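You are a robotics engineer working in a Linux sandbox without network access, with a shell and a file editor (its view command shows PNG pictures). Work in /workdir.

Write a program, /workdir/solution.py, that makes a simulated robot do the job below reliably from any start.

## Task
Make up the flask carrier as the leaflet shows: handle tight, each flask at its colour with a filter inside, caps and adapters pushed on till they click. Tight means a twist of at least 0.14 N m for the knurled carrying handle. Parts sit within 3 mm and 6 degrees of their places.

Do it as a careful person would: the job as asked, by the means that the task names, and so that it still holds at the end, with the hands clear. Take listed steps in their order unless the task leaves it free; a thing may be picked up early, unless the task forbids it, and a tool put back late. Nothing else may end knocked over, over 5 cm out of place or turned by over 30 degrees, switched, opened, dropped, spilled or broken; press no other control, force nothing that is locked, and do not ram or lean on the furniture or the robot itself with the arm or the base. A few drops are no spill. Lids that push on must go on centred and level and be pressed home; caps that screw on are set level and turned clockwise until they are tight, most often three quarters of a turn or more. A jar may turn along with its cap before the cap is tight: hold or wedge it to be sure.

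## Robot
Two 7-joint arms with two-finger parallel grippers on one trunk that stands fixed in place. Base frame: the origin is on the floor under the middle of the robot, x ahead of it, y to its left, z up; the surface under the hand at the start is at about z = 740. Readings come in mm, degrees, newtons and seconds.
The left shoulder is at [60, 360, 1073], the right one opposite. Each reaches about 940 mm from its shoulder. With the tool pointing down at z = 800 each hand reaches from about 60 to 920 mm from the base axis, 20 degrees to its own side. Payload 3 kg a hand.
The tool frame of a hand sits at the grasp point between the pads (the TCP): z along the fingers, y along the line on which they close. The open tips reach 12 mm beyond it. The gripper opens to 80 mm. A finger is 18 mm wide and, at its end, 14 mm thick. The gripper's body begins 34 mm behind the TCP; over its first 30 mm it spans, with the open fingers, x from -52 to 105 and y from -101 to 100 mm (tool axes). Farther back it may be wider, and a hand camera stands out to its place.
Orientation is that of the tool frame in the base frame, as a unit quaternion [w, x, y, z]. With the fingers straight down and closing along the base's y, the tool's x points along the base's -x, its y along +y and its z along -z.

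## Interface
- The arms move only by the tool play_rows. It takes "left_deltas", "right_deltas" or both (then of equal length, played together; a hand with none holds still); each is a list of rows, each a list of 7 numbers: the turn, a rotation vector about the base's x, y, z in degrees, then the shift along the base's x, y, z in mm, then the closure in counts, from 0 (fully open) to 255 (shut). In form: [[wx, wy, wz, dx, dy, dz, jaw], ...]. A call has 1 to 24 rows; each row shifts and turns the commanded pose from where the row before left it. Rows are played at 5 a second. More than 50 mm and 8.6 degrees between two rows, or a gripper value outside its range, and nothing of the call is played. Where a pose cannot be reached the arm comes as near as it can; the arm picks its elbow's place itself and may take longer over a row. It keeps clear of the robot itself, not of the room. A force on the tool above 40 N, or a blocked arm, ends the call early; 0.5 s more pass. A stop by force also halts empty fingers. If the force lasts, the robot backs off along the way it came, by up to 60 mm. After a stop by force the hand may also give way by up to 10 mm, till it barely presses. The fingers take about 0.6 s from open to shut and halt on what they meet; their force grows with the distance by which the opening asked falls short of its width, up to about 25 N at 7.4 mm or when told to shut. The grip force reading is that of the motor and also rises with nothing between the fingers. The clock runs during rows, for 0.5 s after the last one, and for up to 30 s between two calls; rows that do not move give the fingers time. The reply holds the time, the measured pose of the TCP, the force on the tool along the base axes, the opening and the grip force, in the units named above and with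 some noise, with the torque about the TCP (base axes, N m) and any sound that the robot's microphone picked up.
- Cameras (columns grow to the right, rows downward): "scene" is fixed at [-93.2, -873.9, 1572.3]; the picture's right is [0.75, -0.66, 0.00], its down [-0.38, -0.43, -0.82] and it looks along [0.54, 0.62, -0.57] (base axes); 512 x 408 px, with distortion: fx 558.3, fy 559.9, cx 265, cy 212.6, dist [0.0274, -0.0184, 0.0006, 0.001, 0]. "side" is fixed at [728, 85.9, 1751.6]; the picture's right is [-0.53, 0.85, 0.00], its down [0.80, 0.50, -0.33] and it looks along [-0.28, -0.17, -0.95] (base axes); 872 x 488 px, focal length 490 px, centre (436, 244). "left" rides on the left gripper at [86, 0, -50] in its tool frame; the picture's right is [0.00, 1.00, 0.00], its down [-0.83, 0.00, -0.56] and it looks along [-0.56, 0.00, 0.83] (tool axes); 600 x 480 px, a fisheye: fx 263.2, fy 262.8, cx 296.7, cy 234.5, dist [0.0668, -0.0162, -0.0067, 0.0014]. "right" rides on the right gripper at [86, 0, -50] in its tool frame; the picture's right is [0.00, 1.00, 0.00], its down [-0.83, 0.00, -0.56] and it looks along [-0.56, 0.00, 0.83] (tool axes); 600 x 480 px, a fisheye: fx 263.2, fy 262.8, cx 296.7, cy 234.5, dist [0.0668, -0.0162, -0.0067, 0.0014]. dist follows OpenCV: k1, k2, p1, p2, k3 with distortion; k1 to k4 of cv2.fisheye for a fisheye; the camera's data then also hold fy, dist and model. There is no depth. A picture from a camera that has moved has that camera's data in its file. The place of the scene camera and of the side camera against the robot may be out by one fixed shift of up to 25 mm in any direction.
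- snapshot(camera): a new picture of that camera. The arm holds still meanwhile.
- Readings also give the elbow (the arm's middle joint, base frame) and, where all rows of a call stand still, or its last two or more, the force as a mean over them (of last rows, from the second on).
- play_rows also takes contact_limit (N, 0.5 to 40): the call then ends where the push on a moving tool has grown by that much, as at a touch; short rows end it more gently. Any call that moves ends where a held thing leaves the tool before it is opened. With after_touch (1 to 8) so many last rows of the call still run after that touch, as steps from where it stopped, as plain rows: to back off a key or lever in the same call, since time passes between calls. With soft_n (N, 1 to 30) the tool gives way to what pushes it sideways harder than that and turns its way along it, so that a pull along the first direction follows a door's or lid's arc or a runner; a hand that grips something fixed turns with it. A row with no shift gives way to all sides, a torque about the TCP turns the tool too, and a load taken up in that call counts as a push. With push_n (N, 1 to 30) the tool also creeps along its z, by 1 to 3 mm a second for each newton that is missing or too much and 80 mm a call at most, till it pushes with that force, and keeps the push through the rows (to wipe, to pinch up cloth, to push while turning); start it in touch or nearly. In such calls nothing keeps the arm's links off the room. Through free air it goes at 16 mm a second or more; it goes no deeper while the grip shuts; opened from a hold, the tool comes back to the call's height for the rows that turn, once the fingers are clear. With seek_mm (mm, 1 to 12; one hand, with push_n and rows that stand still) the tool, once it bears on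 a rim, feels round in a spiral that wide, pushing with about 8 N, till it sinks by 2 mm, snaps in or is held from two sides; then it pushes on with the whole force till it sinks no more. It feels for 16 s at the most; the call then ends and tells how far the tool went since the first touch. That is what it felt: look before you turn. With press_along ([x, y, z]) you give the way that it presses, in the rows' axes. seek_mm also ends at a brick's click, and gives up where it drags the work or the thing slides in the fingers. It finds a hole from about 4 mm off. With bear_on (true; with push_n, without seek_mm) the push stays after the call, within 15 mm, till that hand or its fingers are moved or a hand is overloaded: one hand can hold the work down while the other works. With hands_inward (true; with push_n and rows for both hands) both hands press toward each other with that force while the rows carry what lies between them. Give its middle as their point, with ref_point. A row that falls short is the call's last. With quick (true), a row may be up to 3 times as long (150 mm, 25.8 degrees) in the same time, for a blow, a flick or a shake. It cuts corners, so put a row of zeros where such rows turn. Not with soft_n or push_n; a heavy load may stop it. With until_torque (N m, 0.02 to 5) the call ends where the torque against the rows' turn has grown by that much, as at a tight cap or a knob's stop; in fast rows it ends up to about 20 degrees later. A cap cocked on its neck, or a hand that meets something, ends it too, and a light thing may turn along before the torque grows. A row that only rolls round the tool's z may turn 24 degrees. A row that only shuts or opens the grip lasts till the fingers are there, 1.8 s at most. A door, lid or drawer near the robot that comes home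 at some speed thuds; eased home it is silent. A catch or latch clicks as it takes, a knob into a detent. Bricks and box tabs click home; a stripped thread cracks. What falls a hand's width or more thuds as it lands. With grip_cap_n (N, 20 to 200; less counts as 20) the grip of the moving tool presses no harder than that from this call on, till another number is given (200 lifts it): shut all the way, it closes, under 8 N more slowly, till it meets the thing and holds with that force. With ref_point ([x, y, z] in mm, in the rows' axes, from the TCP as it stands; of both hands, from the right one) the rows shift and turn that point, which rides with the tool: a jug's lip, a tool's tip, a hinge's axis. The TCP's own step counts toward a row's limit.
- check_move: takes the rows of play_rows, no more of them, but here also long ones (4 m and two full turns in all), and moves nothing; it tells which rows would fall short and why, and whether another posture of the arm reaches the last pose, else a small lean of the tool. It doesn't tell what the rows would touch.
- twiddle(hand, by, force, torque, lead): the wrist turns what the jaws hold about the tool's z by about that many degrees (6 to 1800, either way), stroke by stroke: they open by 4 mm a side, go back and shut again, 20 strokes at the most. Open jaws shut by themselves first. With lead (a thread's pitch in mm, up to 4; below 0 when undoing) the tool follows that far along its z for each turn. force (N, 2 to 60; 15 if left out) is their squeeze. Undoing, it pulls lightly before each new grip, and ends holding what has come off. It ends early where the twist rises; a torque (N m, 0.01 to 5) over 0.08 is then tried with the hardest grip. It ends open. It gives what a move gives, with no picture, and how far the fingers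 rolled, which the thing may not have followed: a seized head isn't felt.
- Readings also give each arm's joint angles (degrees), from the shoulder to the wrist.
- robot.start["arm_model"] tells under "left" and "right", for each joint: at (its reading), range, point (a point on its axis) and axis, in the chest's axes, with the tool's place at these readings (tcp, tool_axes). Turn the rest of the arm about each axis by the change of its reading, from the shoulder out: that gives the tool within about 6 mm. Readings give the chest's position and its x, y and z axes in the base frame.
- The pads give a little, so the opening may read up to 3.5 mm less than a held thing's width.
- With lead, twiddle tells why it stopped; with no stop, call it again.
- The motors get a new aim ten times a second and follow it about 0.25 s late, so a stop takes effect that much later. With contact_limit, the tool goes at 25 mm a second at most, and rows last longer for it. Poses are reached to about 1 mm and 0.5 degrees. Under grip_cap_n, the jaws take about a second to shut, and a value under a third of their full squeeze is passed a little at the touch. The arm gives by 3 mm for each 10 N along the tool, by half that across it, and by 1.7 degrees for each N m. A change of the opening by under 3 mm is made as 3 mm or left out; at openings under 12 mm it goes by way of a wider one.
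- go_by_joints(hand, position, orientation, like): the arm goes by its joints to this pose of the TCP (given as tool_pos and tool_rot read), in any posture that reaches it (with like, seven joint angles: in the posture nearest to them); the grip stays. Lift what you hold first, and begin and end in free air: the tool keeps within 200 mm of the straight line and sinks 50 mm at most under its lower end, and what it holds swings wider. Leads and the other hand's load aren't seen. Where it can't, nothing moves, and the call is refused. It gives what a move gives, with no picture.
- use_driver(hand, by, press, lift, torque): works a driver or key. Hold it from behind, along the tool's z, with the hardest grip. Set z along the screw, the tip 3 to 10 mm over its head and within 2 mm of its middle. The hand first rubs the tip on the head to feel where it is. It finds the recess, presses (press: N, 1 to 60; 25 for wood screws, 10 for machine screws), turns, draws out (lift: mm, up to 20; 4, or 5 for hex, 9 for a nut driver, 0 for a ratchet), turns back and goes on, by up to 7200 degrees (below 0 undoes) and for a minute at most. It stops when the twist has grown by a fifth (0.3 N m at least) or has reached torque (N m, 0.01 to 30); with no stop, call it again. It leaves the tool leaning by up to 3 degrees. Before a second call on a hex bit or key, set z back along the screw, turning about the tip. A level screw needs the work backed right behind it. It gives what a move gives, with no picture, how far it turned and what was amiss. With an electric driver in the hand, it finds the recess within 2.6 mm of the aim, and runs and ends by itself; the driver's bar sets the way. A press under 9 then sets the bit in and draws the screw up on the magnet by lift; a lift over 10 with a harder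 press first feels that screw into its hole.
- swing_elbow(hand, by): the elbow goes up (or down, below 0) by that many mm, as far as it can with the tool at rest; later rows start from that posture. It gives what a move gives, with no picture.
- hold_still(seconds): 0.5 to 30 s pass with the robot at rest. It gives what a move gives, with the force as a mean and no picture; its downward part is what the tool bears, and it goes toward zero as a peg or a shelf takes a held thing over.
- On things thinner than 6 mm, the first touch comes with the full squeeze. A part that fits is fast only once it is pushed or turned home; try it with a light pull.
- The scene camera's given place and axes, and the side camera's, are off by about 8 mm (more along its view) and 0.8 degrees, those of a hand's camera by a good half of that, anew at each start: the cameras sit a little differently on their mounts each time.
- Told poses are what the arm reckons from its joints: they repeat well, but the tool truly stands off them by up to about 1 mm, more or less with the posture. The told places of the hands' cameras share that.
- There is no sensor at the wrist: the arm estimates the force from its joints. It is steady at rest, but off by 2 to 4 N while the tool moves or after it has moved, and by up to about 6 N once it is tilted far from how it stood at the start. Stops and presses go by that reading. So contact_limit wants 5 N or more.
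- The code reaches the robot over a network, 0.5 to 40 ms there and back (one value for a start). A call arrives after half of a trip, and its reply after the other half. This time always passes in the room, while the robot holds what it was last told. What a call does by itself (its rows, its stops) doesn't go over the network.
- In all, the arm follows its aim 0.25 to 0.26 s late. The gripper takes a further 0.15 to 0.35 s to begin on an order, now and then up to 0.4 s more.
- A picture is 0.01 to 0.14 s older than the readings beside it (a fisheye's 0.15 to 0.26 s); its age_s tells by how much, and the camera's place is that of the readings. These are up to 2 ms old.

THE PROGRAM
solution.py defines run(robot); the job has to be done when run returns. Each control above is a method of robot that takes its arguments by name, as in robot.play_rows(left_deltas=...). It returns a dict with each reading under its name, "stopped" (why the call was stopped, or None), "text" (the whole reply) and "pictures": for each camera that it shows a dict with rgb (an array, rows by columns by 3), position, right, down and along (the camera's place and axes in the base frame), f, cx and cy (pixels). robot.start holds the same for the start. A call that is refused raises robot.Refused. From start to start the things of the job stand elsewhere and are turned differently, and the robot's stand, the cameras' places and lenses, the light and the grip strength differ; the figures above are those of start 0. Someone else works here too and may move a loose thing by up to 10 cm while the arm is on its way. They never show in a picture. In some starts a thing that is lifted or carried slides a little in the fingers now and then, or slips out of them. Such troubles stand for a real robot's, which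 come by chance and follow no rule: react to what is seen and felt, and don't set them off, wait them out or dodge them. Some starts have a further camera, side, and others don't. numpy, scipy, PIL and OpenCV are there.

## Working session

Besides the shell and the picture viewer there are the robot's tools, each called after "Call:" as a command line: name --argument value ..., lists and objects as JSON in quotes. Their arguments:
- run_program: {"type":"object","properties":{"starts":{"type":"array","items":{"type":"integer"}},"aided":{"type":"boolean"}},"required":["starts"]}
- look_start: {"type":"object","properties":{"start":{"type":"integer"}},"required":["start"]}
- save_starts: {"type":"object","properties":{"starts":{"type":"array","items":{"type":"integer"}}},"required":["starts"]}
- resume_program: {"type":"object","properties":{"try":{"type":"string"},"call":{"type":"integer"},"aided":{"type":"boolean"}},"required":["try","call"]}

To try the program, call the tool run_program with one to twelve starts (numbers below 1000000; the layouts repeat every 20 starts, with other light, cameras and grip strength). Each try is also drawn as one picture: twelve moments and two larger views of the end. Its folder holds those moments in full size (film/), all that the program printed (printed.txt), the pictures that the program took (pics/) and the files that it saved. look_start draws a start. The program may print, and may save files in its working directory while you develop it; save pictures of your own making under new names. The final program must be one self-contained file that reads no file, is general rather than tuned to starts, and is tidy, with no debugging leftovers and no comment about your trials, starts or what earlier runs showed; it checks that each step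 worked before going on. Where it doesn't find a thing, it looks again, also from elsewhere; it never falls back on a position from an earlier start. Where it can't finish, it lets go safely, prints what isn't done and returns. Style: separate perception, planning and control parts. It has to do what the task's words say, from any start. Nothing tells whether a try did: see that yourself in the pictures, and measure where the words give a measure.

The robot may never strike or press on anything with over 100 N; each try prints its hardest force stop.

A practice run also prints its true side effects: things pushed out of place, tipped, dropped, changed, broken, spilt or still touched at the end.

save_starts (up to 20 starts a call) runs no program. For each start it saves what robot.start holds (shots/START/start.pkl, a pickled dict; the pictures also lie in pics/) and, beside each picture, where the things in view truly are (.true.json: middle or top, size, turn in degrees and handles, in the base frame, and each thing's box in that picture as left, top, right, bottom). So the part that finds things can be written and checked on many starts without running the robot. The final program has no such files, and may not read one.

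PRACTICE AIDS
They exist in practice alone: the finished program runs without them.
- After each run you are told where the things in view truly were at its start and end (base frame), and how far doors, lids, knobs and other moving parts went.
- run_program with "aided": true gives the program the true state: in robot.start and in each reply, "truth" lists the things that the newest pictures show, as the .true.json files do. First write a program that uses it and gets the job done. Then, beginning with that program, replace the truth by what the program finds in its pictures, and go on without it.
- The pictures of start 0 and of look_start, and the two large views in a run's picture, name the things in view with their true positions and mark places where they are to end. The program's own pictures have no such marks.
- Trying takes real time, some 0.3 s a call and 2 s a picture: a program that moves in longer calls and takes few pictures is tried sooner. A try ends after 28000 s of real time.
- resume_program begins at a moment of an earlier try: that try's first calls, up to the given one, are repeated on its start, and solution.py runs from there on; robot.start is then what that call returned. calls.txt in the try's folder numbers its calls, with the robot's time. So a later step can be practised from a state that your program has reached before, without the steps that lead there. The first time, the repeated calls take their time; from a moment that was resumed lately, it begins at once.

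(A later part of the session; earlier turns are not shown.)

```bash
cd /workdir; ls; wc -l src/*; cat build.sh; cat src/a_geometry.py src/b_models.py
```

```text
build.sh
dev_common.py
dv.py
explore1.py
lib.py
pics
runs
shots
solution.py
src
start0
t1.py
t10.py
t11.py
t2.py
t3.py
t4.py
t5.py
t5b.py
t6.py
t7.py
t8.py
t9.py
v
xlib.py
   93 src/a_geometry.py
  296 src/b_models.py
  355 src/c_perception.py
  173 src/d_scene.py
  336 src/e_planning.py
 1253 total
#!/bin/bash
cd /workdir
cat src/[a-h]_*.py > lib.py
if [ "$1" = final ]; then cp lib.py solution.py; elif [ -n "$1" ]; then cat lib.py src/z_debug.py > solution.py; [ -f "src/$1" ] && cat src/$1 >> solution.py; fi
true
"""Makes up the flask carrier: handle, flasks, filters, caps and adapters, in the leaflet's order.

Lengths are in mm, angles in degrees, forces in N. A pose is a 4 x 4 matrix in the base frame.
The file has five parts: geometry and models, perception, planning, control, and the job itself.
"""
import itertools
from dataclasses import dataclass

import cv2
import numpy as np
from scipy.spatial import cKDTree
from scipy.spatial.transform import Rotation

# ======================================================================================
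# Geometry
# ======================================================================================

X, Y, Z = np.eye(3)
DOWN = np.diag([-1.0, 1.0, -1.0])  # the tool pointing down, with its camera toward the robot


def unit(v):
    return v / (np.linalg.norm(v, axis=-1, keepdims=True) + 1e-12)


def turn(axis, degrees):
    return cv2.Rodrigues(np.asarray(axis, float) * np.radians(degrees))[0]


def rotation_vector(R):
    return Rotation.from_matrix(R).as_rotvec(degrees=True)


def angle_between(a, b):
    return np.degrees(np.arctan2(np.linalg.norm(np.cross(a, b), axis=-1), np.sum(a * b, axis=-1)))


def swing(a, b):
    """The least rotation that takes direction a to direction b."""
    return turn(unit(np.cross(a, b)), angle_between(a, b))


def heading(v):
    return np.degrees(np.arctan2(v[..., 1], v[..., 0]))


def wrap(degrees, middle=0.0):
    return (degrees - middle + 180) % 360 - 180 + middle


def pose(position=(0, 0, 0), R=np.eye(3)):
    T = np.eye(4)
    T[:3, :3], T[:3, 3] = R, position
    return T


def inverse(T):
    return pose(-T[:3, :3].T @ T[:3, 3], T[:3, :3].T)


def apply(T, points):
    return points @ T[:3, :3].T + T[:3, 3]


def shifted(T, by):
    return pose(T[:3, 3] + by, T[:3, :3])


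def twist(step):
    """The pose given by a shift (first three numbers) and a rotation vector (last three)."""
    return pose(step[:3], turn(step[3:], 1.0))


def spread(start, end, spacing):
    """Evenly spread points between two ends, each in the middle of its stretch."""
    count = max(1, round(float(np.linalg.norm(end - start)) / spacing))
    return start + (np.arange(count)[:, None] + 0.5) / count * (end - start)


def spokes(axis, radius, spacing):
    """Unit vectors round an axis whose ends lie about so far apart on a circle of this radius."""
    count = max(8, round(2 * np.pi * radius / spacing))
    angles = (np.arange(count)[:, None] + 0.5) * 2 * np.pi / count
    first = unit(np.cross(axis, X if abs(axis[0]) < 0.9 else Y))
    return np.cos(angles) * first + np.sin(angles) * np.cross(axis, first)


def grid(low, high, spacing):
    """All points of a regular grid that fills a rectangle."""
    axes = [np.arange(a, b + spacing / 2, spacing) for a, b in zip(low, high)]
    return np.stack(np.meshgrid(*axes, indexing="ij"), -1).reshape(-1, len(axes))


# ======================================================================================
# Models of the things and of the hand
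# ======================================================================================

TABLE_Z = 740.0
SHEET = 6.0  # thickness of the mat and of the tray
COLOURS = ("red", "blue", "yellow", "green")
WELL_X = dict(zip(COLOURS, (-108.0, -48.0, 48.0, 108.0)))  # along the carrier


class Rod:
    """A cylinder from a to b. Rims says which of its ends show as edges."""

    def __init__(self, a, b, radius, finish=None, rims=(True, True)):
        self.a, self.b = (np.array(p, float) if np.ndim(p) else p * Z for p in (a, b))
        self.radius, self.finish, self.rims = radius, finish, rims
        self.axis, self.length = unit(self.b - self.a), np.linalg.norm(self.b - self.a)

    def creases(self, spacing):
        return [Ring(end, self.radius, self.axis).creases(spacing)[0]
                for end, shown in zip((self.a, self.b), self.rims) if shown]

    def outline(self, eye, spacing, streaks):
        """The two lines along which the sight from the eye grazes the wall."""
        middle = spread(self.a, self.b, spacing)
        toward = eye - self.a - (eye - self.a) @ self.axis * self.axis
        cosine = self.radius / max(np.linalg.norm(toward), self.radius)
        front, side = unit(toward) * cosine, np.cross(self.axis, unit(toward)) * np.sqrt(1 - cosine ** 2)
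        along = np.broadcast_to(self.axis, middle.shape)
        lines = [front - side, front + side]
        if streaks and self.finish == "polished":
            lines += [unit(unit(toward) + across * side) for across in (-0.6, 0, 0.6)]
        return [(middle + self.radius * line, along) for line in lines]

    def skin(self, spacing):
        out = spokes(self.axis, self.radius, spacing)
        wall = spread(self.a, self.b, spacing)[:, None] + self.radius * out
        ends = [end + r * spokes(self.axis, r, spacing) for end in (self.a, self.b)
                for r in np.arange(self.radius, 1, -spacing)]
        return np.vstack([wall.reshape(-1, 3)] + ends)

    def holds(self, points):
        along = (points - self.a) @ self.axis
        off_axis = np.linalg.norm(points - self.a - along[:, None] * self.axis, axis=1)
        return (along > 0) & (along < self.length) & (off_axis < self.radius)

    def hides(self, eye, points, inset):
        """Whether the rod, made smaller by the inset, lies between the eye and each point."""
        ray, origin = points - eye, eye - self.a
        ray_z, origin_z = ray @ self.axis + 1e-9, origin @ self.axis
        a = np.sum(ray * ray, axis=1) - ray_z ** 2 + 1e-9
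        b = ray @ origin - ray_z * origin_z
        square = b * b - a * (origin @ origin - origin_z ** 2 - (self.radius - inset) ** 2)
        root = np.sqrt(np.maximum(square, 0))
        ends = (inset - origin_z) / ray_z, (self.length - inset - origin_z) / ray_z
        enter = np.maximum(np.maximum((-b - root) / a, np.minimum(*ends)), 0)
        leave = np.minimum(np.minimum((-b + root) / a, np.maximum(*ends)), 1)
        return enter < leave


class Box:
    """A box along the axes of its thing. Of its edges, those round the top are looked for."""

    finish = None

    def __init__(self, xs, ys, zs):
        self.low, self.high = np.sort(np.array([xs, ys, zs], float), axis=1).T

    def creases(self, spacing):
        (x0, y0, _), (x1, y1, z) = self.low, self.high
        corners = np.array([[x0, y0, z], [x1, y0, z], [x1, y1, z], [x0, y1, z]])
        sides = [(spread(a, b, 2 * spacing), unit(b - a)) for a, b in zip(corners, np.roll(corners, -1, 0))]
        return [(points, np.broadcast_to(along, points.shape)) for points, along in sides]

    def outline(self, eye, spacing, streaks):
        return []

    def skin(self, spacing):
        axes = [np.linspace(a, b, int((b - a) / spacing) + 2) for a, b in zip(self.low, self.high)]
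        points = np.stack(np.meshgrid(*axes), -1).reshape(-1, 3)
        return points[((points == self.low) | (points == self.high)).any(axis=1)]

    def holds(self, points):
        return ((points > self.low) & (points < self.high)).all(axis=1)

    def hides(self, eye, points, inset):
        ray = points - eye + 1e-9
        first, second = (self.low + inset - eye) / ray, (self.high - inset - eye) / ray
        enter = np.maximum(np.minimum(first, second).max(axis=1), 0)
        return enter < np.minimum(np.maximum(first, second).min(axis=1), 1)


class Ring:
    """A circular edge on a surface: the rim of a hole or the border of a colour."""

    def __init__(self, centre, radius, axis=Z):
        self.centre = np.array(centre, float) if np.ndim(centre) else centre * Z
        self.radius, self.axis = radius, axis

    def creases(self, spacing):
        out = spokes(self.axis, self.radius, spacing)
        return [(self.centre + self.radius * out, np.cross(self.axis, out))]


class Shape:
    """A rigid thing in its own frame: solids, rings on them, and marks of colour as (paint, points)."""

    def __init__(self, solids, rings=(), marks=(), spacing=3.0):
        self.solids, self.marks, self.spacing = solids, marks, spacing
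        self.creases = [edge for item in (*solids, *rings) for edge in item.creases(spacing)]
        self.skin = np.vstack([s.skin(1.5 * spacing) for s in solids])
        self.middle = (self.skin.min(axis=0) + self.skin.max(axis=0)) / 2
        self.reach = np.linalg.norm(self.skin - self.middle, axis=1).max()

    def hides(self, eye, points, inset=0.3, through_glass=True):
        hidden = np.zeros(len(points), bool)
        for solid in self.solids:
            if not (through_glass and solid.finish == "glass"):
                hidden |= solid.hides(eye, points, inset)
        return hidden

    def contour(self, eye, streaks=False):
        """Points on the edges that the eye sees, and the edges' directions there.

        Streaks adds the lines of light and dark that run along polished tubes.
        """
        edges = self.creases + [edge for s in self.solids for edge in s.outline(eye, self.spacing, streaks)]
        points, directions = (np.vstack(column) for column in zip(*edges))
        seen = ~self.hides(eye, points)
        return points[seen], directions[seen]


def band(paint, radius, heights, x=0.0):
    """A mark of colour: circles of one radius at some heights."""
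    return paint, np.vstack([(x, 0, z) + radius * spokes(Z, radius, 10.0) for z in heights])


def flask_shape(colour):
    return Shape([Rod(0, 48, 19.8, "glass", (False, False)), Rod(48, 73, 20),
                  Rod(73, 86, 19.8, "glass", (False, False)), Rod(93, 106, 15.5, "glass", (False, True))],
                 [Ring(106, 14)], [band(colour, 20, (54, 60, 66))])


KNEE, LEAN = 47 * Z, turn(X, -45) @ Z  # an adapter rises from its tip to the knee, then leans toward its y


def adapter_shape():
    path = [0 * Z, KNEE - 9 * Z, KNEE + 9 * LEAN, KNEE + 45.3 * LEAN]
    tube = [Rod(a, b, 6, "polished", (i == 0, False)) for i, (a, b) in enumerate(zip(path, path[1:]))]
    wall = np.vstack([spread(rod.a, rod.b, 7.0) + 6 * side for rod in tube for side in spokes(rod.axis, 6, 5.0)])
    return Shape(tube + [Rod(path[-1], KNEE + 48.5 * LEAN, 9.7, "polished")], marks=[("warm", wall)], spacing=2.5)


CARRIER = Shape([Box((-142, 142), (-33.2, 33.2), (0, 36))],
                [Ring((x, 0, 36.3), r) for x in WELL_X.values() for r in (21.5, 26.5)] + [Ring(36, 5.2)],
                [band("pale " + colour, 24.5, [36.3], x) for colour, x in WELL_X.items()], spacing=4.0)
ADAPTER_HOLES = [np.array((x, y, SHEET)) for x in (11.0, 73.0) for y in (-42.0, 42.0)]  # their floors, on the tray
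HANDLE_HOLE = np.array((112.0, 0.0, 12.0))
TRAY = Shape([Box((-133, 133), (-73.5, 73.5), (0, SHEET)), Box((-7, 127), (-60, 60), (SHEET, 26))],
             [Ring(hole + 20 * Z, 7) for hole in ADAPTER_HOLES], spacing=3.5)
MAT = Shape([Box((-134, 134), (-79, 79), (0, SHEET))],
            marks=[("mat", grid((-120, -70, SHEET), (120, 70, SHEET), 35.0))], spacing=4.0)
LEAFLET = Shape([Box((0, 297), (-210, 210), (-3, 0))], marks=[("warm", grid((15, -195, 0), (150, 195, 0), 26.0))],
                spacing=6.0)
HANDLE = Shape([Rod(0, 14, 4), Rod(14, 18, 8), Rod(18, 122, 4.7, None, (False, False)), Rod(122, 143.5, 14.5)],
               marks=[band("black", 14.5, (127, 138)), band("black", 8, [143.5])])
FLASKS = {colour: flask_shape(colour) for colour in COLOURS}
FILTER = Shape([Rod(0, 7.5, 13, None, (False, False)), Rod(7.5, 15, 15)], [Ring(15, 11)],
               [band("white", 13, [15]), band("white", 13, [7.5])], spacing=2.5)
CAP = Shape([Rod(0, 26.5, 23.6), Rod(26.5, 45.3, 11.6)], [Ring(45.3, 6.8)],
            [band("brown", 23.6, (8, 20)), band("brown", 18, [26.5]), band("brown", 11.6, [37])])
ADAPTER = adapter_shape()
FLANGE = Shape(ADAPTER.solids[-1:], spacing=1.5)
END_FOR_END = pose(KNEE) @ pose(R=turn(unit(LEAN - Z), 180)) @ pose(-KNEE)  # only the flange tells these two apart
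HAND_BODY = [Box((-22, 22), (-102, 102), (-45, -34)), Box((-31, 31), (-102, 102), (-100, -45)),
             Box((-52, -30), (-20, 20), (-88, -44)), Box((25, 80), (-14, 14), (-102, -68)),
             Box((-48, 48), (-55, 55), (-260, -97))]
HAND_CAMERA = Box((72, 112), (-22, 22), (-90, -48))
HAND_CAMERA_AT = np.array([86.0, 0.0, -50.0])


def pad_edges(opening, half=8.85, back=-5.5, tip=9.2, thick=8.4):
    """Points on the crisp edges of the two black pads, and their directions, in the tool frame."""
    lines = np.array([[(half, 1, tip), (half, thick + 2, tip)], [(-half, 0, back), (-half, thick - 1, back)],
                      [(half, thick, back + 1), (half, thick, tip - 1)],
                      [(1 - half, thick, back), (half - 1, thick, back)]]) + opening / 2 * Y
    lines = np.vstack([lines, lines * (1, -1, 1)])
    points = np.linspace(lines[:, 0], lines[:, 1], 10, axis=1)
    return points.reshape(-1, 3), np.repeat(unit(lines[:, 1] - lines[:, 0]), 10, axis=0)


def fingers(opening):
    """Both fingers as boxes in the tool frame."""
    steps = ((9, 0, 14, (-9, 12)), (10, 2, 20, (-20, -9)), (10.5, 6, 27, (-36, -20)))
    return [Box((-half, half), (side * (opening / 2 + inner), side * (opening / 2 + outer)), zs)
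            for half, inner, outer, zs in steps for side in (-1, 1)]


def yaws(step, low=0, high=360):
    return [turn(Z, angle) for angle in np.arange(low, high, step)]


def lying(tilt, step):
    return [R @ turn(Y, tilt) for R in yaws(step)]


@dataclass(frozen=True, eq=False)
class Grip:
    """A way to pinch a part round one of its axes. Tilt 0 takes it from above, 90 from the side."""
    point: np.ndarray  # on that axis, between the pads
    axis: np.ndarray
    width: float
    tilt: float
    cost: float
    spins: tuple = tuple(range(0, 360, 15))  # round the axis; at 0 the fingers close along the part's x
    depth: float = 0.0  # how far beyond the TCP the point lies

    def tool(self, spin):
        """The tool's pose in the part's frame."""
        R = swing(Z, self.axis) @ turn(Z, spin + 90) @ turn(Y, -self.tilt) @ DOWN
        return pose(self.point - self.depth * R[:, 2], R)


def top_grips(floor, width, tilts, **options):
    """Grips from above whose fingertips end at the height of the floor."""
    def height(tilt):
        return floor + 12 * np.cos(np.radians(tilt)) + 9 * abs(np.sin(np.radians(tilt)))
    return [Grip(height(tilt) * Z, Z, width, tilt, cost, **options) for tilt, cost in tilts.items()]


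def side_grips(point, axis, width, cost, spins=(0, 180)):
    return [Grip(point, axis, width, tilt, cost + depth / 4 + abs(abs(tilt) - 90) / 8, spins, depth)
            for tilt in (90, -90, 70, -70, 110, -110) for depth in (0.0, 4.0, 6.0, 7.5)]


@dataclass(frozen=True, eq=False)
class Kind:
    """A sort of part: how it looks and lies, how it may be held, and how it sits on the carrier."""
    name: str
    shape: Shape
    sure: float  # the quality from which it counts as seen
    rests: list  # groups of orientations in which it may lie, the likeliest first
    seating_grips: list  # with these it can be put in its place
    other_grips: list  # with these it can only be moved or handed over
    seat: float  # height of its origin over the bench when in place
    entry: float  # how far above that it first meets what takes it
    fastening: str  # "rests", "clicks" or "screws"
    spare: float = 0.0  # it is let go this far above its seat


LEANS = {0: 0.0, 12: 0.6, -12: 0.8, 25: 1.5, -25: 2.0, 35: 3.0, -35: 4.0, 45: 5.0, -45: 6.0}
ROLLS = tuple(base + roll for base in (90, 270) for roll in range(-30, 31, 10))
UPRIGHT = [np.eye(3)]
HANDLE_KIND = Kind("handle", HANDLE, 0.24, [lying(86, 6)], top_grips(120, 29.5, {0: 0.0}),
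                   side_grips(70 * Z, Z, 9.5, 1) + side_grips(45 * Z, Z, 9.5, 2) + side_grips(132 * Z, Z, 29.5, 4),
                   22.0, 14.0, "screws")
FLASK_KINDS = {colour: Kind(colour + " flask", shape, 0.24, [UPRIGHT, lying(90, 10)], top_grips(94, 30.5, LEANS),
                            side_grips(40 * Z, Z, 39.5, 1) + side_grips(22 * Z, Z, 39.5, 2), 8.0, 28.0, "rests", 0.5)
               for colour, shape in FLASKS.items()}
FILTER_KIND = Kind("filter", FILTER, 0.38, [UPRIGHT, lying(90, 20)],
                   top_grips(5.5, 29.0, {0: 0.0, 12: 1.5, -12: 1.5, 25: 3.0, -25: 3.0, 45: 6.0, -45: 6.0}),
                   side_grips(9 * Z, Z, 29.0, 1) + [Grip(1 * Z, Z, 28.0, 180, 1.0)], 106.5, 7.5, "rests", 2.5)
CAP_KIND = Kind("cap", CAP, 0.28, [UPRIGHT, lying(90, 15)], top_grips(29, 23.0, LEANS),
                side_grips(37 * Z, Z, 23.0, 1) + side_grips(16 * Z, Z, 47.0, 3), 100.0, 21.5, "clicks")
ADAPTER_KIND = Kind("adapter", ADAPTER, 0.26, [lying(90, 12) + lying(-90, 12)],
                    top_grips(29, 12.0, {25: 0.0, 15: 1.0, 35: 1.0}, spins=(0,))
                    + top_grips(29, 12.0, {-25: 3.0, -15: 4.0, -35: 4.0}, spins=(180,)),
                    side_grips(10 * Z, Z, 12.0, 1, ROLLS) + side_grips(4 * Z, Z, 12.0, 2, ROLLS)
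                    + side_grips(26 * Z, Z, 12.0, 2, ROLLS) + side_grips(KNEE + 22 * LEAN, LEAN, 12.0, 2, ROLLS)
                    + side_grips(KNEE + 34 * LEAN, LEAN, 12.0, 3, ROLLS), 126.0, 20.0, "clicks")


@dataclass(eq=False)
class Thing:
    shape: Shape
    pose: np.ndarray
    kind: Kind = None
    in_hole: bool = False  # it stands in one of the holes of the tray's block

    @property
    def middle(self):
        return apply(self.pose, self.shape.middle)

    @property
    def skin(self):
        return apply(self.pose, self.shape.skin)

    @property
    def tilt(self):
        return angle_between(self.pose[:3, 2], Z)

    def holds(self, points):
        local = apply(inverse(self.pose), points)
        return np.any([solid.holds(local) for solid in self.shape.solids], axis=0)
```

```bash
cd /workdir; cat src/c_perception.py
```

```text
# ======================================================================================
# Perception
# ======================================================================================

DIRECTIONS = 8  # edge directions that the coarse search tells apart
PAINTS = {  # hue, how far it may stray, and the saturation from doubtful to sure
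    "red": (2, 12, 0.40, 0.55), "blue": (216, 16, 0.42, 0.56), "yellow": (49, 14, 0.35, 0.55),
    "green": (138, 25, 0.33, 0.46), "brown": (12, 14, 0.18, 0.32), "mat": (208, 14, 0.12, 0.24),
    "pale red": (3, 18, 0.08, 0.22), "pale blue": (217, 16, 0.08, 0.20), "pale yellow": (51, 16, 0.08, 0.20),
    "pale green": (130, 32, 0.05, 0.15)}


class Camera:
    """A hand's fisheye. Mount is how it truly sits, against the place that the robot tells."""

    def __init__(self, picture):
        self.focal = np.array([picture["f"], picture["fy"]])
        self.centre = np.array([picture["cx"], picture["cy"]])
        self.distortion = np.array(picture["dist"], float)
        self.size = picture["rgb"].shape[1::-1]
        self.mount = np.eye(4)
        width, height = self.size
        pixels = np.stack(np.meshgrid(np.arange(1.5, width, 4), np.arange(1.5, height, 4)), -1)
        flat = cv2.fisheye.undistortPoints(((pixels - self.centre) / self.focal).reshape(-1, 1, 2),
                                           np.eye(3), self.distortion).reshape(-1, 2)
        self.rays = unit(np.column_stack([flat, np.ones(len(flat))]))
        self.in_lens = np.linalg.norm(pixels - self.centre, axis=-1) < 0.485 * width

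    def project(self, points):
        """Pixels of points given in the camera's own frame."""
        off_axis = np.hypot(points[..., 0], points[..., 1]) + 1e-9
        theta = np.minimum(np.arctan2(off_axis, points[..., 2]), 1.4)
        k, square = self.distortion, theta * theta
        scale = theta * (1 + square * (k[0] + square * (k[1] + square * (k[2] + square * k[3])))) / off_axis
        return points[..., :2] * scale[..., None] * self.focal + self.centre


class View:
    """One picture of a hand's camera, with the measures of edge and colour that are drawn from it."""

    def __init__(self, camera, picture, tool, opening):
        self.camera, self.tool, self.opening = camera, tool, opening
        axes = np.column_stack([picture["right"], picture["down"], picture["along"]])
        self.told = pose(picture["position"], Rotation.from_matrix(axes).as_matrix())
        self.rgb = cv2.GaussianBlur(picture["rgb"].astype(np.float32), (0, 0), 0.8)
        self.tensor = self._edge_tensor()
        self.mask_hand()
        self._maps = {}

    def _edge_tensor(self):
        """Per pixel: xx, xy and yy of the colour gradient, and the least square that counts as an edge."""
        light = self.rgb.mean(axis=2, keepdims=True)
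        channels = 2 * self.rgb - light
        gx, gy = (cv2.Scharr(channels, cv2.CV_32F, *order, scale=1 / 32) for order in ((1, 0), (0, 1)))
        floor = (0.5 + 0.016 * cv2.blur(light, (5, 5))) ** 2
        return np.dstack([(gx * gx).mean(axis=2), (gx * gy).mean(axis=2), (gy * gy).mean(axis=2), floor])

    def mask_hand(self):
        """Marks the pixels that show the room rather than the hand itself."""
        in_tool = inverse(self.tool) @ self.pose
        ends = apply(in_tool, 250 * self.camera.rays)
        boxes = HAND_BODY[:2] + fingers(self.opening)
        covered = np.any([box.hides(in_tool[:3, 3], ends, -1.0) for box in boxes], axis=0)
        free = self.camera.in_lens & ~covered.reshape(self.camera.in_lens.shape)
        free[[0, -1]] = free[:, [0, -1]] = False
        self.free = cv2.resize(free.astype(np.uint8), self.camera.size, interpolation=cv2.INTER_NEAREST) > 0

    @property
    def pose(self):
        return self.told @ self.camera.mount

    @property
    def eye(self):
        return self.pose[:3, 3]

    def project(self, points):
        return self.camera.project(apply(inverse(self.pose), points))

    def index(self, pixels):
        """Where pixels lie in a flattened picture; those outside it go to its border."""
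        width, height = self.camera.size
        whole = np.clip(pixels + 0.5, 0, (width - 1, height - 1)).astype(np.int32)
        return whole[..., 1] * width + whole[..., 0]

    def pixels_per_mm(self, points):
        return self.camera.focal[0] / np.linalg.norm(points.mean(axis=0) - self.eye)

    def hidden(self, points, others):
        """Whether points lie behind one of the other things."""
        hidden = np.zeros(len(points), bool)
        if len(points):
            sight, eye = points - self.eye, self.eye
            for other in others:
                toward = other.middle - eye
                nearest = np.clip(sight @ toward / np.sum(sight * sight, axis=1), 0, 1)[:, None] * sight
                if np.linalg.norm(nearest - toward, axis=1).min() < other.shape.reach:
                    back = inverse(other.pose)
                    hidden |= other.shape.hides(apply(back, eye), apply(back, points), 0.5)
        return hidden

    def shows(self, points, others=()):
        """Whether points are in the picture and not behind the hand or one of the other things."""
        return self.free.ravel()[self.index(self.project(points))] & ~self.hidden(points, others)

    def normals(self, points, directions):
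        along = unit(self.project(points + 0.5 * directions) - self.project(points - 0.5 * directions))
        return np.column_stack([-along[:, 1], along[:, 0]])

    def edge_maps(self):
        """For each direction of the normal, how clearly an edge lies at or next to each pixel."""
        if "edges" not in self._maps:
            angles = np.arange(DIRECTIONS) * np.pi / DIRECTIONS
            layers = [edge_strength(self.tensor, np.float32(np.cos(a)), np.float32(np.sin(a)))[1] for a in angles]
            self._maps["edges"] = np.array([cv2.GaussianBlur(layer, (0, 0), 1.0).ravel() for layer in layers], np.float16)
        return self._maps["edges"]

    def paint_map(self, paint):
        """How well (0 to 1) each pixel matches a paint."""
        if paint not in self._maps:
            hue, saturation, value = cv2.split(cv2.cvtColor(self.rgb, cv2.COLOR_RGB2HSV))
            if paint == "black":
                match = ramp(value / np.median(value[self.free]), 0.67, 0.45)
            elif paint == "white":
                match = ramp(saturation, 0.28, 0.17)
            elif paint == "warm":  # steel and paper, against the cool colours of the bench and the block
                match = ramp(3 * self.rgb[..., 0] / (self.rgb.sum(axis=2) + 1), 0.93, 0.985)
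            else:
                middle, stray, doubtful, sure = PAINTS[paint]
                match = ramp(np.abs(wrap(hue - middle)) / stray, 1.25, 0.75) * ramp(saturation, doubtful, sure)
            self._maps[paint] = match.ravel().astype(np.float16)
        return self._maps[paint]

    def edge_layers(self, points, directions):
        normals = self.normals(points, directions)
        return np.round(heading(normals) * DIRECTIONS / 180).astype(int) % DIRECTIONS

    def edge_peaks(self, pixels, normals, reach):
        """The edges that cross each normal within reach: their offsets in pixels and their strengths."""
        steps = np.arange(-reach - 1, reach + 2)
        spots = (pixels[:, None] + steps[:, None] * normals[:, None]).astype(np.float32)
        tensor = cv2.remap(self.tensor, spots, None, cv2.INTER_LINEAR, borderMode=cv2.BORDER_REPLICATE)
        across, strength = edge_strength(tensor, normals[:, :1], normals[:, 1:])
        size = np.sqrt(across)
        before, here, after = size[:, :-2], size[:, 1:-1], size[:, 2:]
        peak = (here > before) & (here >= after)
        offsets = steps[1:-1] + peak * (after - before) / (2 * np.maximum(2 * here - before - after, 1e-6))
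        return offsets, peak * strength[:, 1:-1] * np.sqrt(here / (size.max(axis=1, keepdims=True) + 1e-6))


def ramp(value, zero, one):
    return np.clip((value - zero) / (one - zero), 0, 1)


def edge_strength(tensor, nx, ny):
    """The squared gradient along a normal, and how clearly (0 to 1) that is an edge of this direction."""
    xx, xy, yy, floor = np.moveaxis(tensor, -1, 0)
    across = np.maximum(xx * nx * nx + 2 * xy * nx * ny + yy * ny * ny, 0)
    return across, across / (across + 4 * (xx + yy - across) + floor)


def edge_equations(view, points, directions, blur):
    """Matches model edges to the picture's edges within about blur pixels.

    Gives a function that tells how far each point crosses its edge for a small shift and turn in a given
    frame, how far it has to go, and the weight of that match.
    """
    pixels, normals = view.project(points), view.normals(points, directions)
    offsets, strengths = view.edge_peaks(pixels, normals, int(np.ceil(2.5 * blur)) + 1)
    votes = strengths ** 2 * np.exp(-0.5 * (offsets / blur) ** 2)
    total = votes.sum(axis=1)
    error = (votes * offsets).sum(axis=1) / (total + 1e-9)
    per_mm = np.sum((view.project(points[:, None] + 0.05 * np.eye(3)) - pixels[:, None]) * normals[:, None], 2) / 0.05

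    def slopes(frame):
        per_degree = np.radians(np.cross(points - frame[:3, 3], per_mm))
        return np.hstack([per_mm @ frame[:3, :3], per_degree @ frame[:3, :3]])

    return slopes, error, total / (total + 0.1) / (1 + blur ** 2)


def visible_contour(view, shape, T, others=()):
    points, directions = shape.contour(apply(inverse(T), view.eye))
    points, directions = apply(T, points), directions @ T[:3, :3].T
    shown = view.shows(points, others)
    return points[shown], directions[shown]


def visible_marks(view, shape, T, others=()):
    """The shape's marks of colour, with only the points that the camera sees."""
    eye = apply(inverse(T), view.eye)
    marks = [(paint, apply(T, points[~shape.hides(eye, points, 0.05)])) for paint, points in shape.marks]
    return [(paint, points[view.shows(points, others)]) for paint, points in marks]


def likeness(edge, colour):
    return edge * (0.25 + 0.75 * colour)


def share_seen(view, shape, T, others=()):
    whole = shape.contour(apply(inverse(T), view.eye))[0]
    return view.shows(apply(T, whole), others).mean()


def quality(shape, T, views, others=()):
    """How well (0 to 1) the pictures show the shape at this pose."""
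    edges, colours = [np.zeros(0)], []
    for view in views:
        points, directions = visible_contour(view, shape, T, others)
        if len(points) < 8:
            continue
        within = max(1.2, 0.8 * view.pixels_per_mm(points))
        offsets, strengths = view.edge_peaks(view.project(points), view.normals(points, directions), int(2 * within) + 1)
        edges.append((strengths * np.exp(-0.5 * (offsets / within) ** 2)).max(axis=1))
        for paint, spots in visible_marks(view, shape, T, others):
            colours.extend(view.paint_map(paint)[view.index(view.project(spots))])
    edges = np.concatenate(edges)
    enough = 0.35 * min(len(views), 3) * len(shape.contour(apply(inverse(T), views[0].eye))[0])
    return likeness(edges.sum() / max(len(edges), enough), np.mean(colours, dtype=float) if colours else 1.0)


class Probes:
    """Points on a shape at which the pictures are sampled to rate, roughly but fast, many poses near one pose."""

    def __init__(self, shape, T, views, count, others=()):
        self.sets, self.count, self.painted = [], count, bool(shape.marks)
        for view in views:
            points, directions = shape.contour(apply(inverse(T), view.eye), streaks=True)
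            points, directions = apply(T, points), directions @ T[:3, :3].T
            chosen = self._pick(view, points, count, others)
            self.sets.append((0, view, points[chosen], view.edge_layers(points[chosen], directions[chosen])))
            for paint, spots in shape.marks:
                spots = apply(T, spots[~shape.hides(apply(inverse(T), view.eye), spots, 0.05)])
                self.sets.append((1, view, spots[self._pick(view, spots, count // 3 // len(shape.marks) + 1, others)], paint))

    @staticmethod
    def _pick(view, points, count, others):
        chosen = np.unique(np.linspace(0, len(points) - 1, min(count, len(points))).astype(int))
        return chosen[~view.hidden(points[chosen], others)]

    def rate(self, move):
        """Ratings of a batch of poses; move takes points at the first pose to where they lie at each of them."""
        sums, counts = [0.0, 0.0], [0.3 * self.count, 0.1]
        for row, view, points, what in self.sets:
            index = view.index(view.project(move(points)))
            values = view.paint_map(what)[index] if row else view.edge_maps()[what, index]
            free = view.free.ravel()[index]
            sums[row] += (values * free).sum(axis=1, dtype=np.float32)
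            counts[row] += free.sum(axis=1)
        return likeness(sums[0] / counts[0], sums[1] / counts[1] if self.painted else 1.0)


def explore(shape, guess, views, slack, frame, others):
    """The best-rated step away from a guess, by drawing ever tighter batches of random steps."""
    random = np.random.default_rng(0)
    probes, origin, axes = Probes(shape, guess, views, 90, others), frame[:3, 3], frame[:3, :3]
    middle, scatter = np.zeros(6), np.diag(np.square(slack))
    for _ in range(6):
        steps = random.multivariate_normal(middle, scatter, 250)
        turns = Rotation.from_rotvec(steps[:, 3:] @ axes.T, degrees=True).as_matrix().transpose(0, 2, 1)
        ratings = probes.rate(lambda points: (points - origin) @ turns + (origin + steps[:, :3] @ axes.T)[:, None])
        best = steps[np.argsort(0.002 * np.sum(np.square(steps / slack), axis=1) - ratings)[:15]]
        middle, scatter = best.mean(axis=0), 0.8 * np.cov(best.T) + 0.2 * scatter
    return middle


def fit(shape, guess, views, slack, frame=None, others=(), rough=False):
    """The pose near a guess at which the shape's edges lie best on those of the pictures.

    Slack is how far the guess may be off in shift and turn, along the axes of the frame and about its origin.
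    A rough guess is first improved by a random search.
    """
    frame = pose(apply(guess, shape.middle)) if frame is None else frame
    prior = np.diag(1 / np.square(slack))
    step = explore(shape, guess, views, slack, frame, others) if rough else np.zeros(6)
    for within in np.geomspace(1.5 if rough else 2.2, 0.5, 7):
        T = frame @ twist(step) @ inverse(frame) @ guess
        matrix, vector = prior.copy(), -prior @ step
        for view in views:
            points, directions = visible_contour(view, shape, T, others)
            if len(points) < 8:
                continue
            slopes, error, weight = edge_equations(view, points, directions, max(0.8, within * view.pixels_per_mm(points)))
            slopes = slopes(shifted(frame, frame[:3, :3] @ step[:3]))
            weight *= min(0.3, 30 / len(points))  # errors along an edge are not independent
            matrix += slopes.T @ (weight[:, None] * slopes)
            vector += slopes.T @ (weight * error)
        step += 1.3 * np.linalg.solve(matrix, vector)
    return frame @ twist(step) @ inverse(frame) @ guess


def candidates(shape, turns, places, views, most):
    """The likeliest poses of a shape that is turned in one of the given ways and rests on one of the places."""
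    tile_of = np.unique((places[:, :2] - places[:, :2].min(axis=0)) // 130, axis=0, return_inverse=True)[1]
    found = []
    for tile, R in itertools.product(np.unique(tile_of), turns):
        here = places[tile_of == tile] - Z * ((shape.skin - shape.middle) @ R[2]).min()
        centre = here.mean(axis=0)
        for count, keep in ((14, max(100, len(here) // 12)), (60, 40)):
            probes = Probes(shape, pose(centre - R @ shape.middle, R), views, count)
            ratings = probes.rate(lambda points: points + (here - centre)[:, None])
            best = np.argsort(-ratings)[:keep]
            here, ratings = here[best], ratings[best]
        found += [(rating, place, R) for rating, place in zip(ratings, here)]
    kept = []
    for _, place, R in sorted(found, key=lambda entry: -entry[0])[:1500]:
        T = pose(place - R @ shape.middle, R)
        ends = apply(T, shape.skin[[0, -1]])
        if all(np.linalg.norm(ends - other, axis=1).max() > 14 for _, other in kept):
            kept.append((T, ends))
            if len(kept) == most:
                break
    return [T for T, _ in kept]


def find_pads(camera, views):
    """A first guess of how a camera sits on its hand: the shift that brings the pads onto their edges."""
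    shifts = grid([-16] * 3, [16] * 3, 1.5)
    score = -0.5 * np.sum(shifts ** 2, axis=1) / 80 ** 2
    for view in views:
        pads, along = pad_edges(view.opening)
        pads, along = apply(view.tool, pads[::2]), along[::2] @ view.tool[:3, :3].T
        pixels = camera.project(apply(inverse(view.told), pads) - shifts[:, None])
        score += view.edge_maps()[view.edge_layers(pads, along), view.index(pixels)].mean(axis=1) / len(views)
    camera.mount = pose(shifts[np.argmax(score)])
    for view in views:
        view.mask_hand()


def calibrate(camera, views, carrier):
    """Finds how a camera sits on its hand, from its own pads and from the carrier in several views.

    Gives the carrier's pose, which is found along with it.
    """
    prior = np.diag(1 / np.square([5.0] * 3 + [0.5] * 3 + [20.0] * 3))
    frame, flat = pose(carrier[:3, 3]), np.eye(6)[:, [0, 1, 5]]
    total, T = np.concatenate([camera.mount[:3, 3], rotation_vector(camera.mount[:3, :3]), [0, 0, 0]]), carrier
    for blur in np.geomspace(4, 0.8, 16):
        matrix, vector = prior.copy(), -prior @ total
        for view in views:
            pads, along = pad_edges(view.opening)
            sights = [(*visible_contour(view, CARRIER, T), flat, blur),
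                      (apply(view.tool, pads), along @ view.tool[:3, :3].T, 0 * flat, min(blur, 2.0))]
            for points, directions, moved, within in sights:
                if len(points) < 8:
                    continue
                slopes, error, weight = edge_equations(view, points, directions, within)
                slopes = np.hstack([-slopes(view.pose), slopes(frame) @ moved])
                matrix += slopes.T @ (weight[:, None] * slopes)
                vector += slopes.T @ (weight * error)
        total += np.linalg.solve(matrix, vector)
        camera.mount = twist(total[:6])
        T = frame @ twist(flat @ total[6:]) @ inverse(frame) @ carrier
    return T
```

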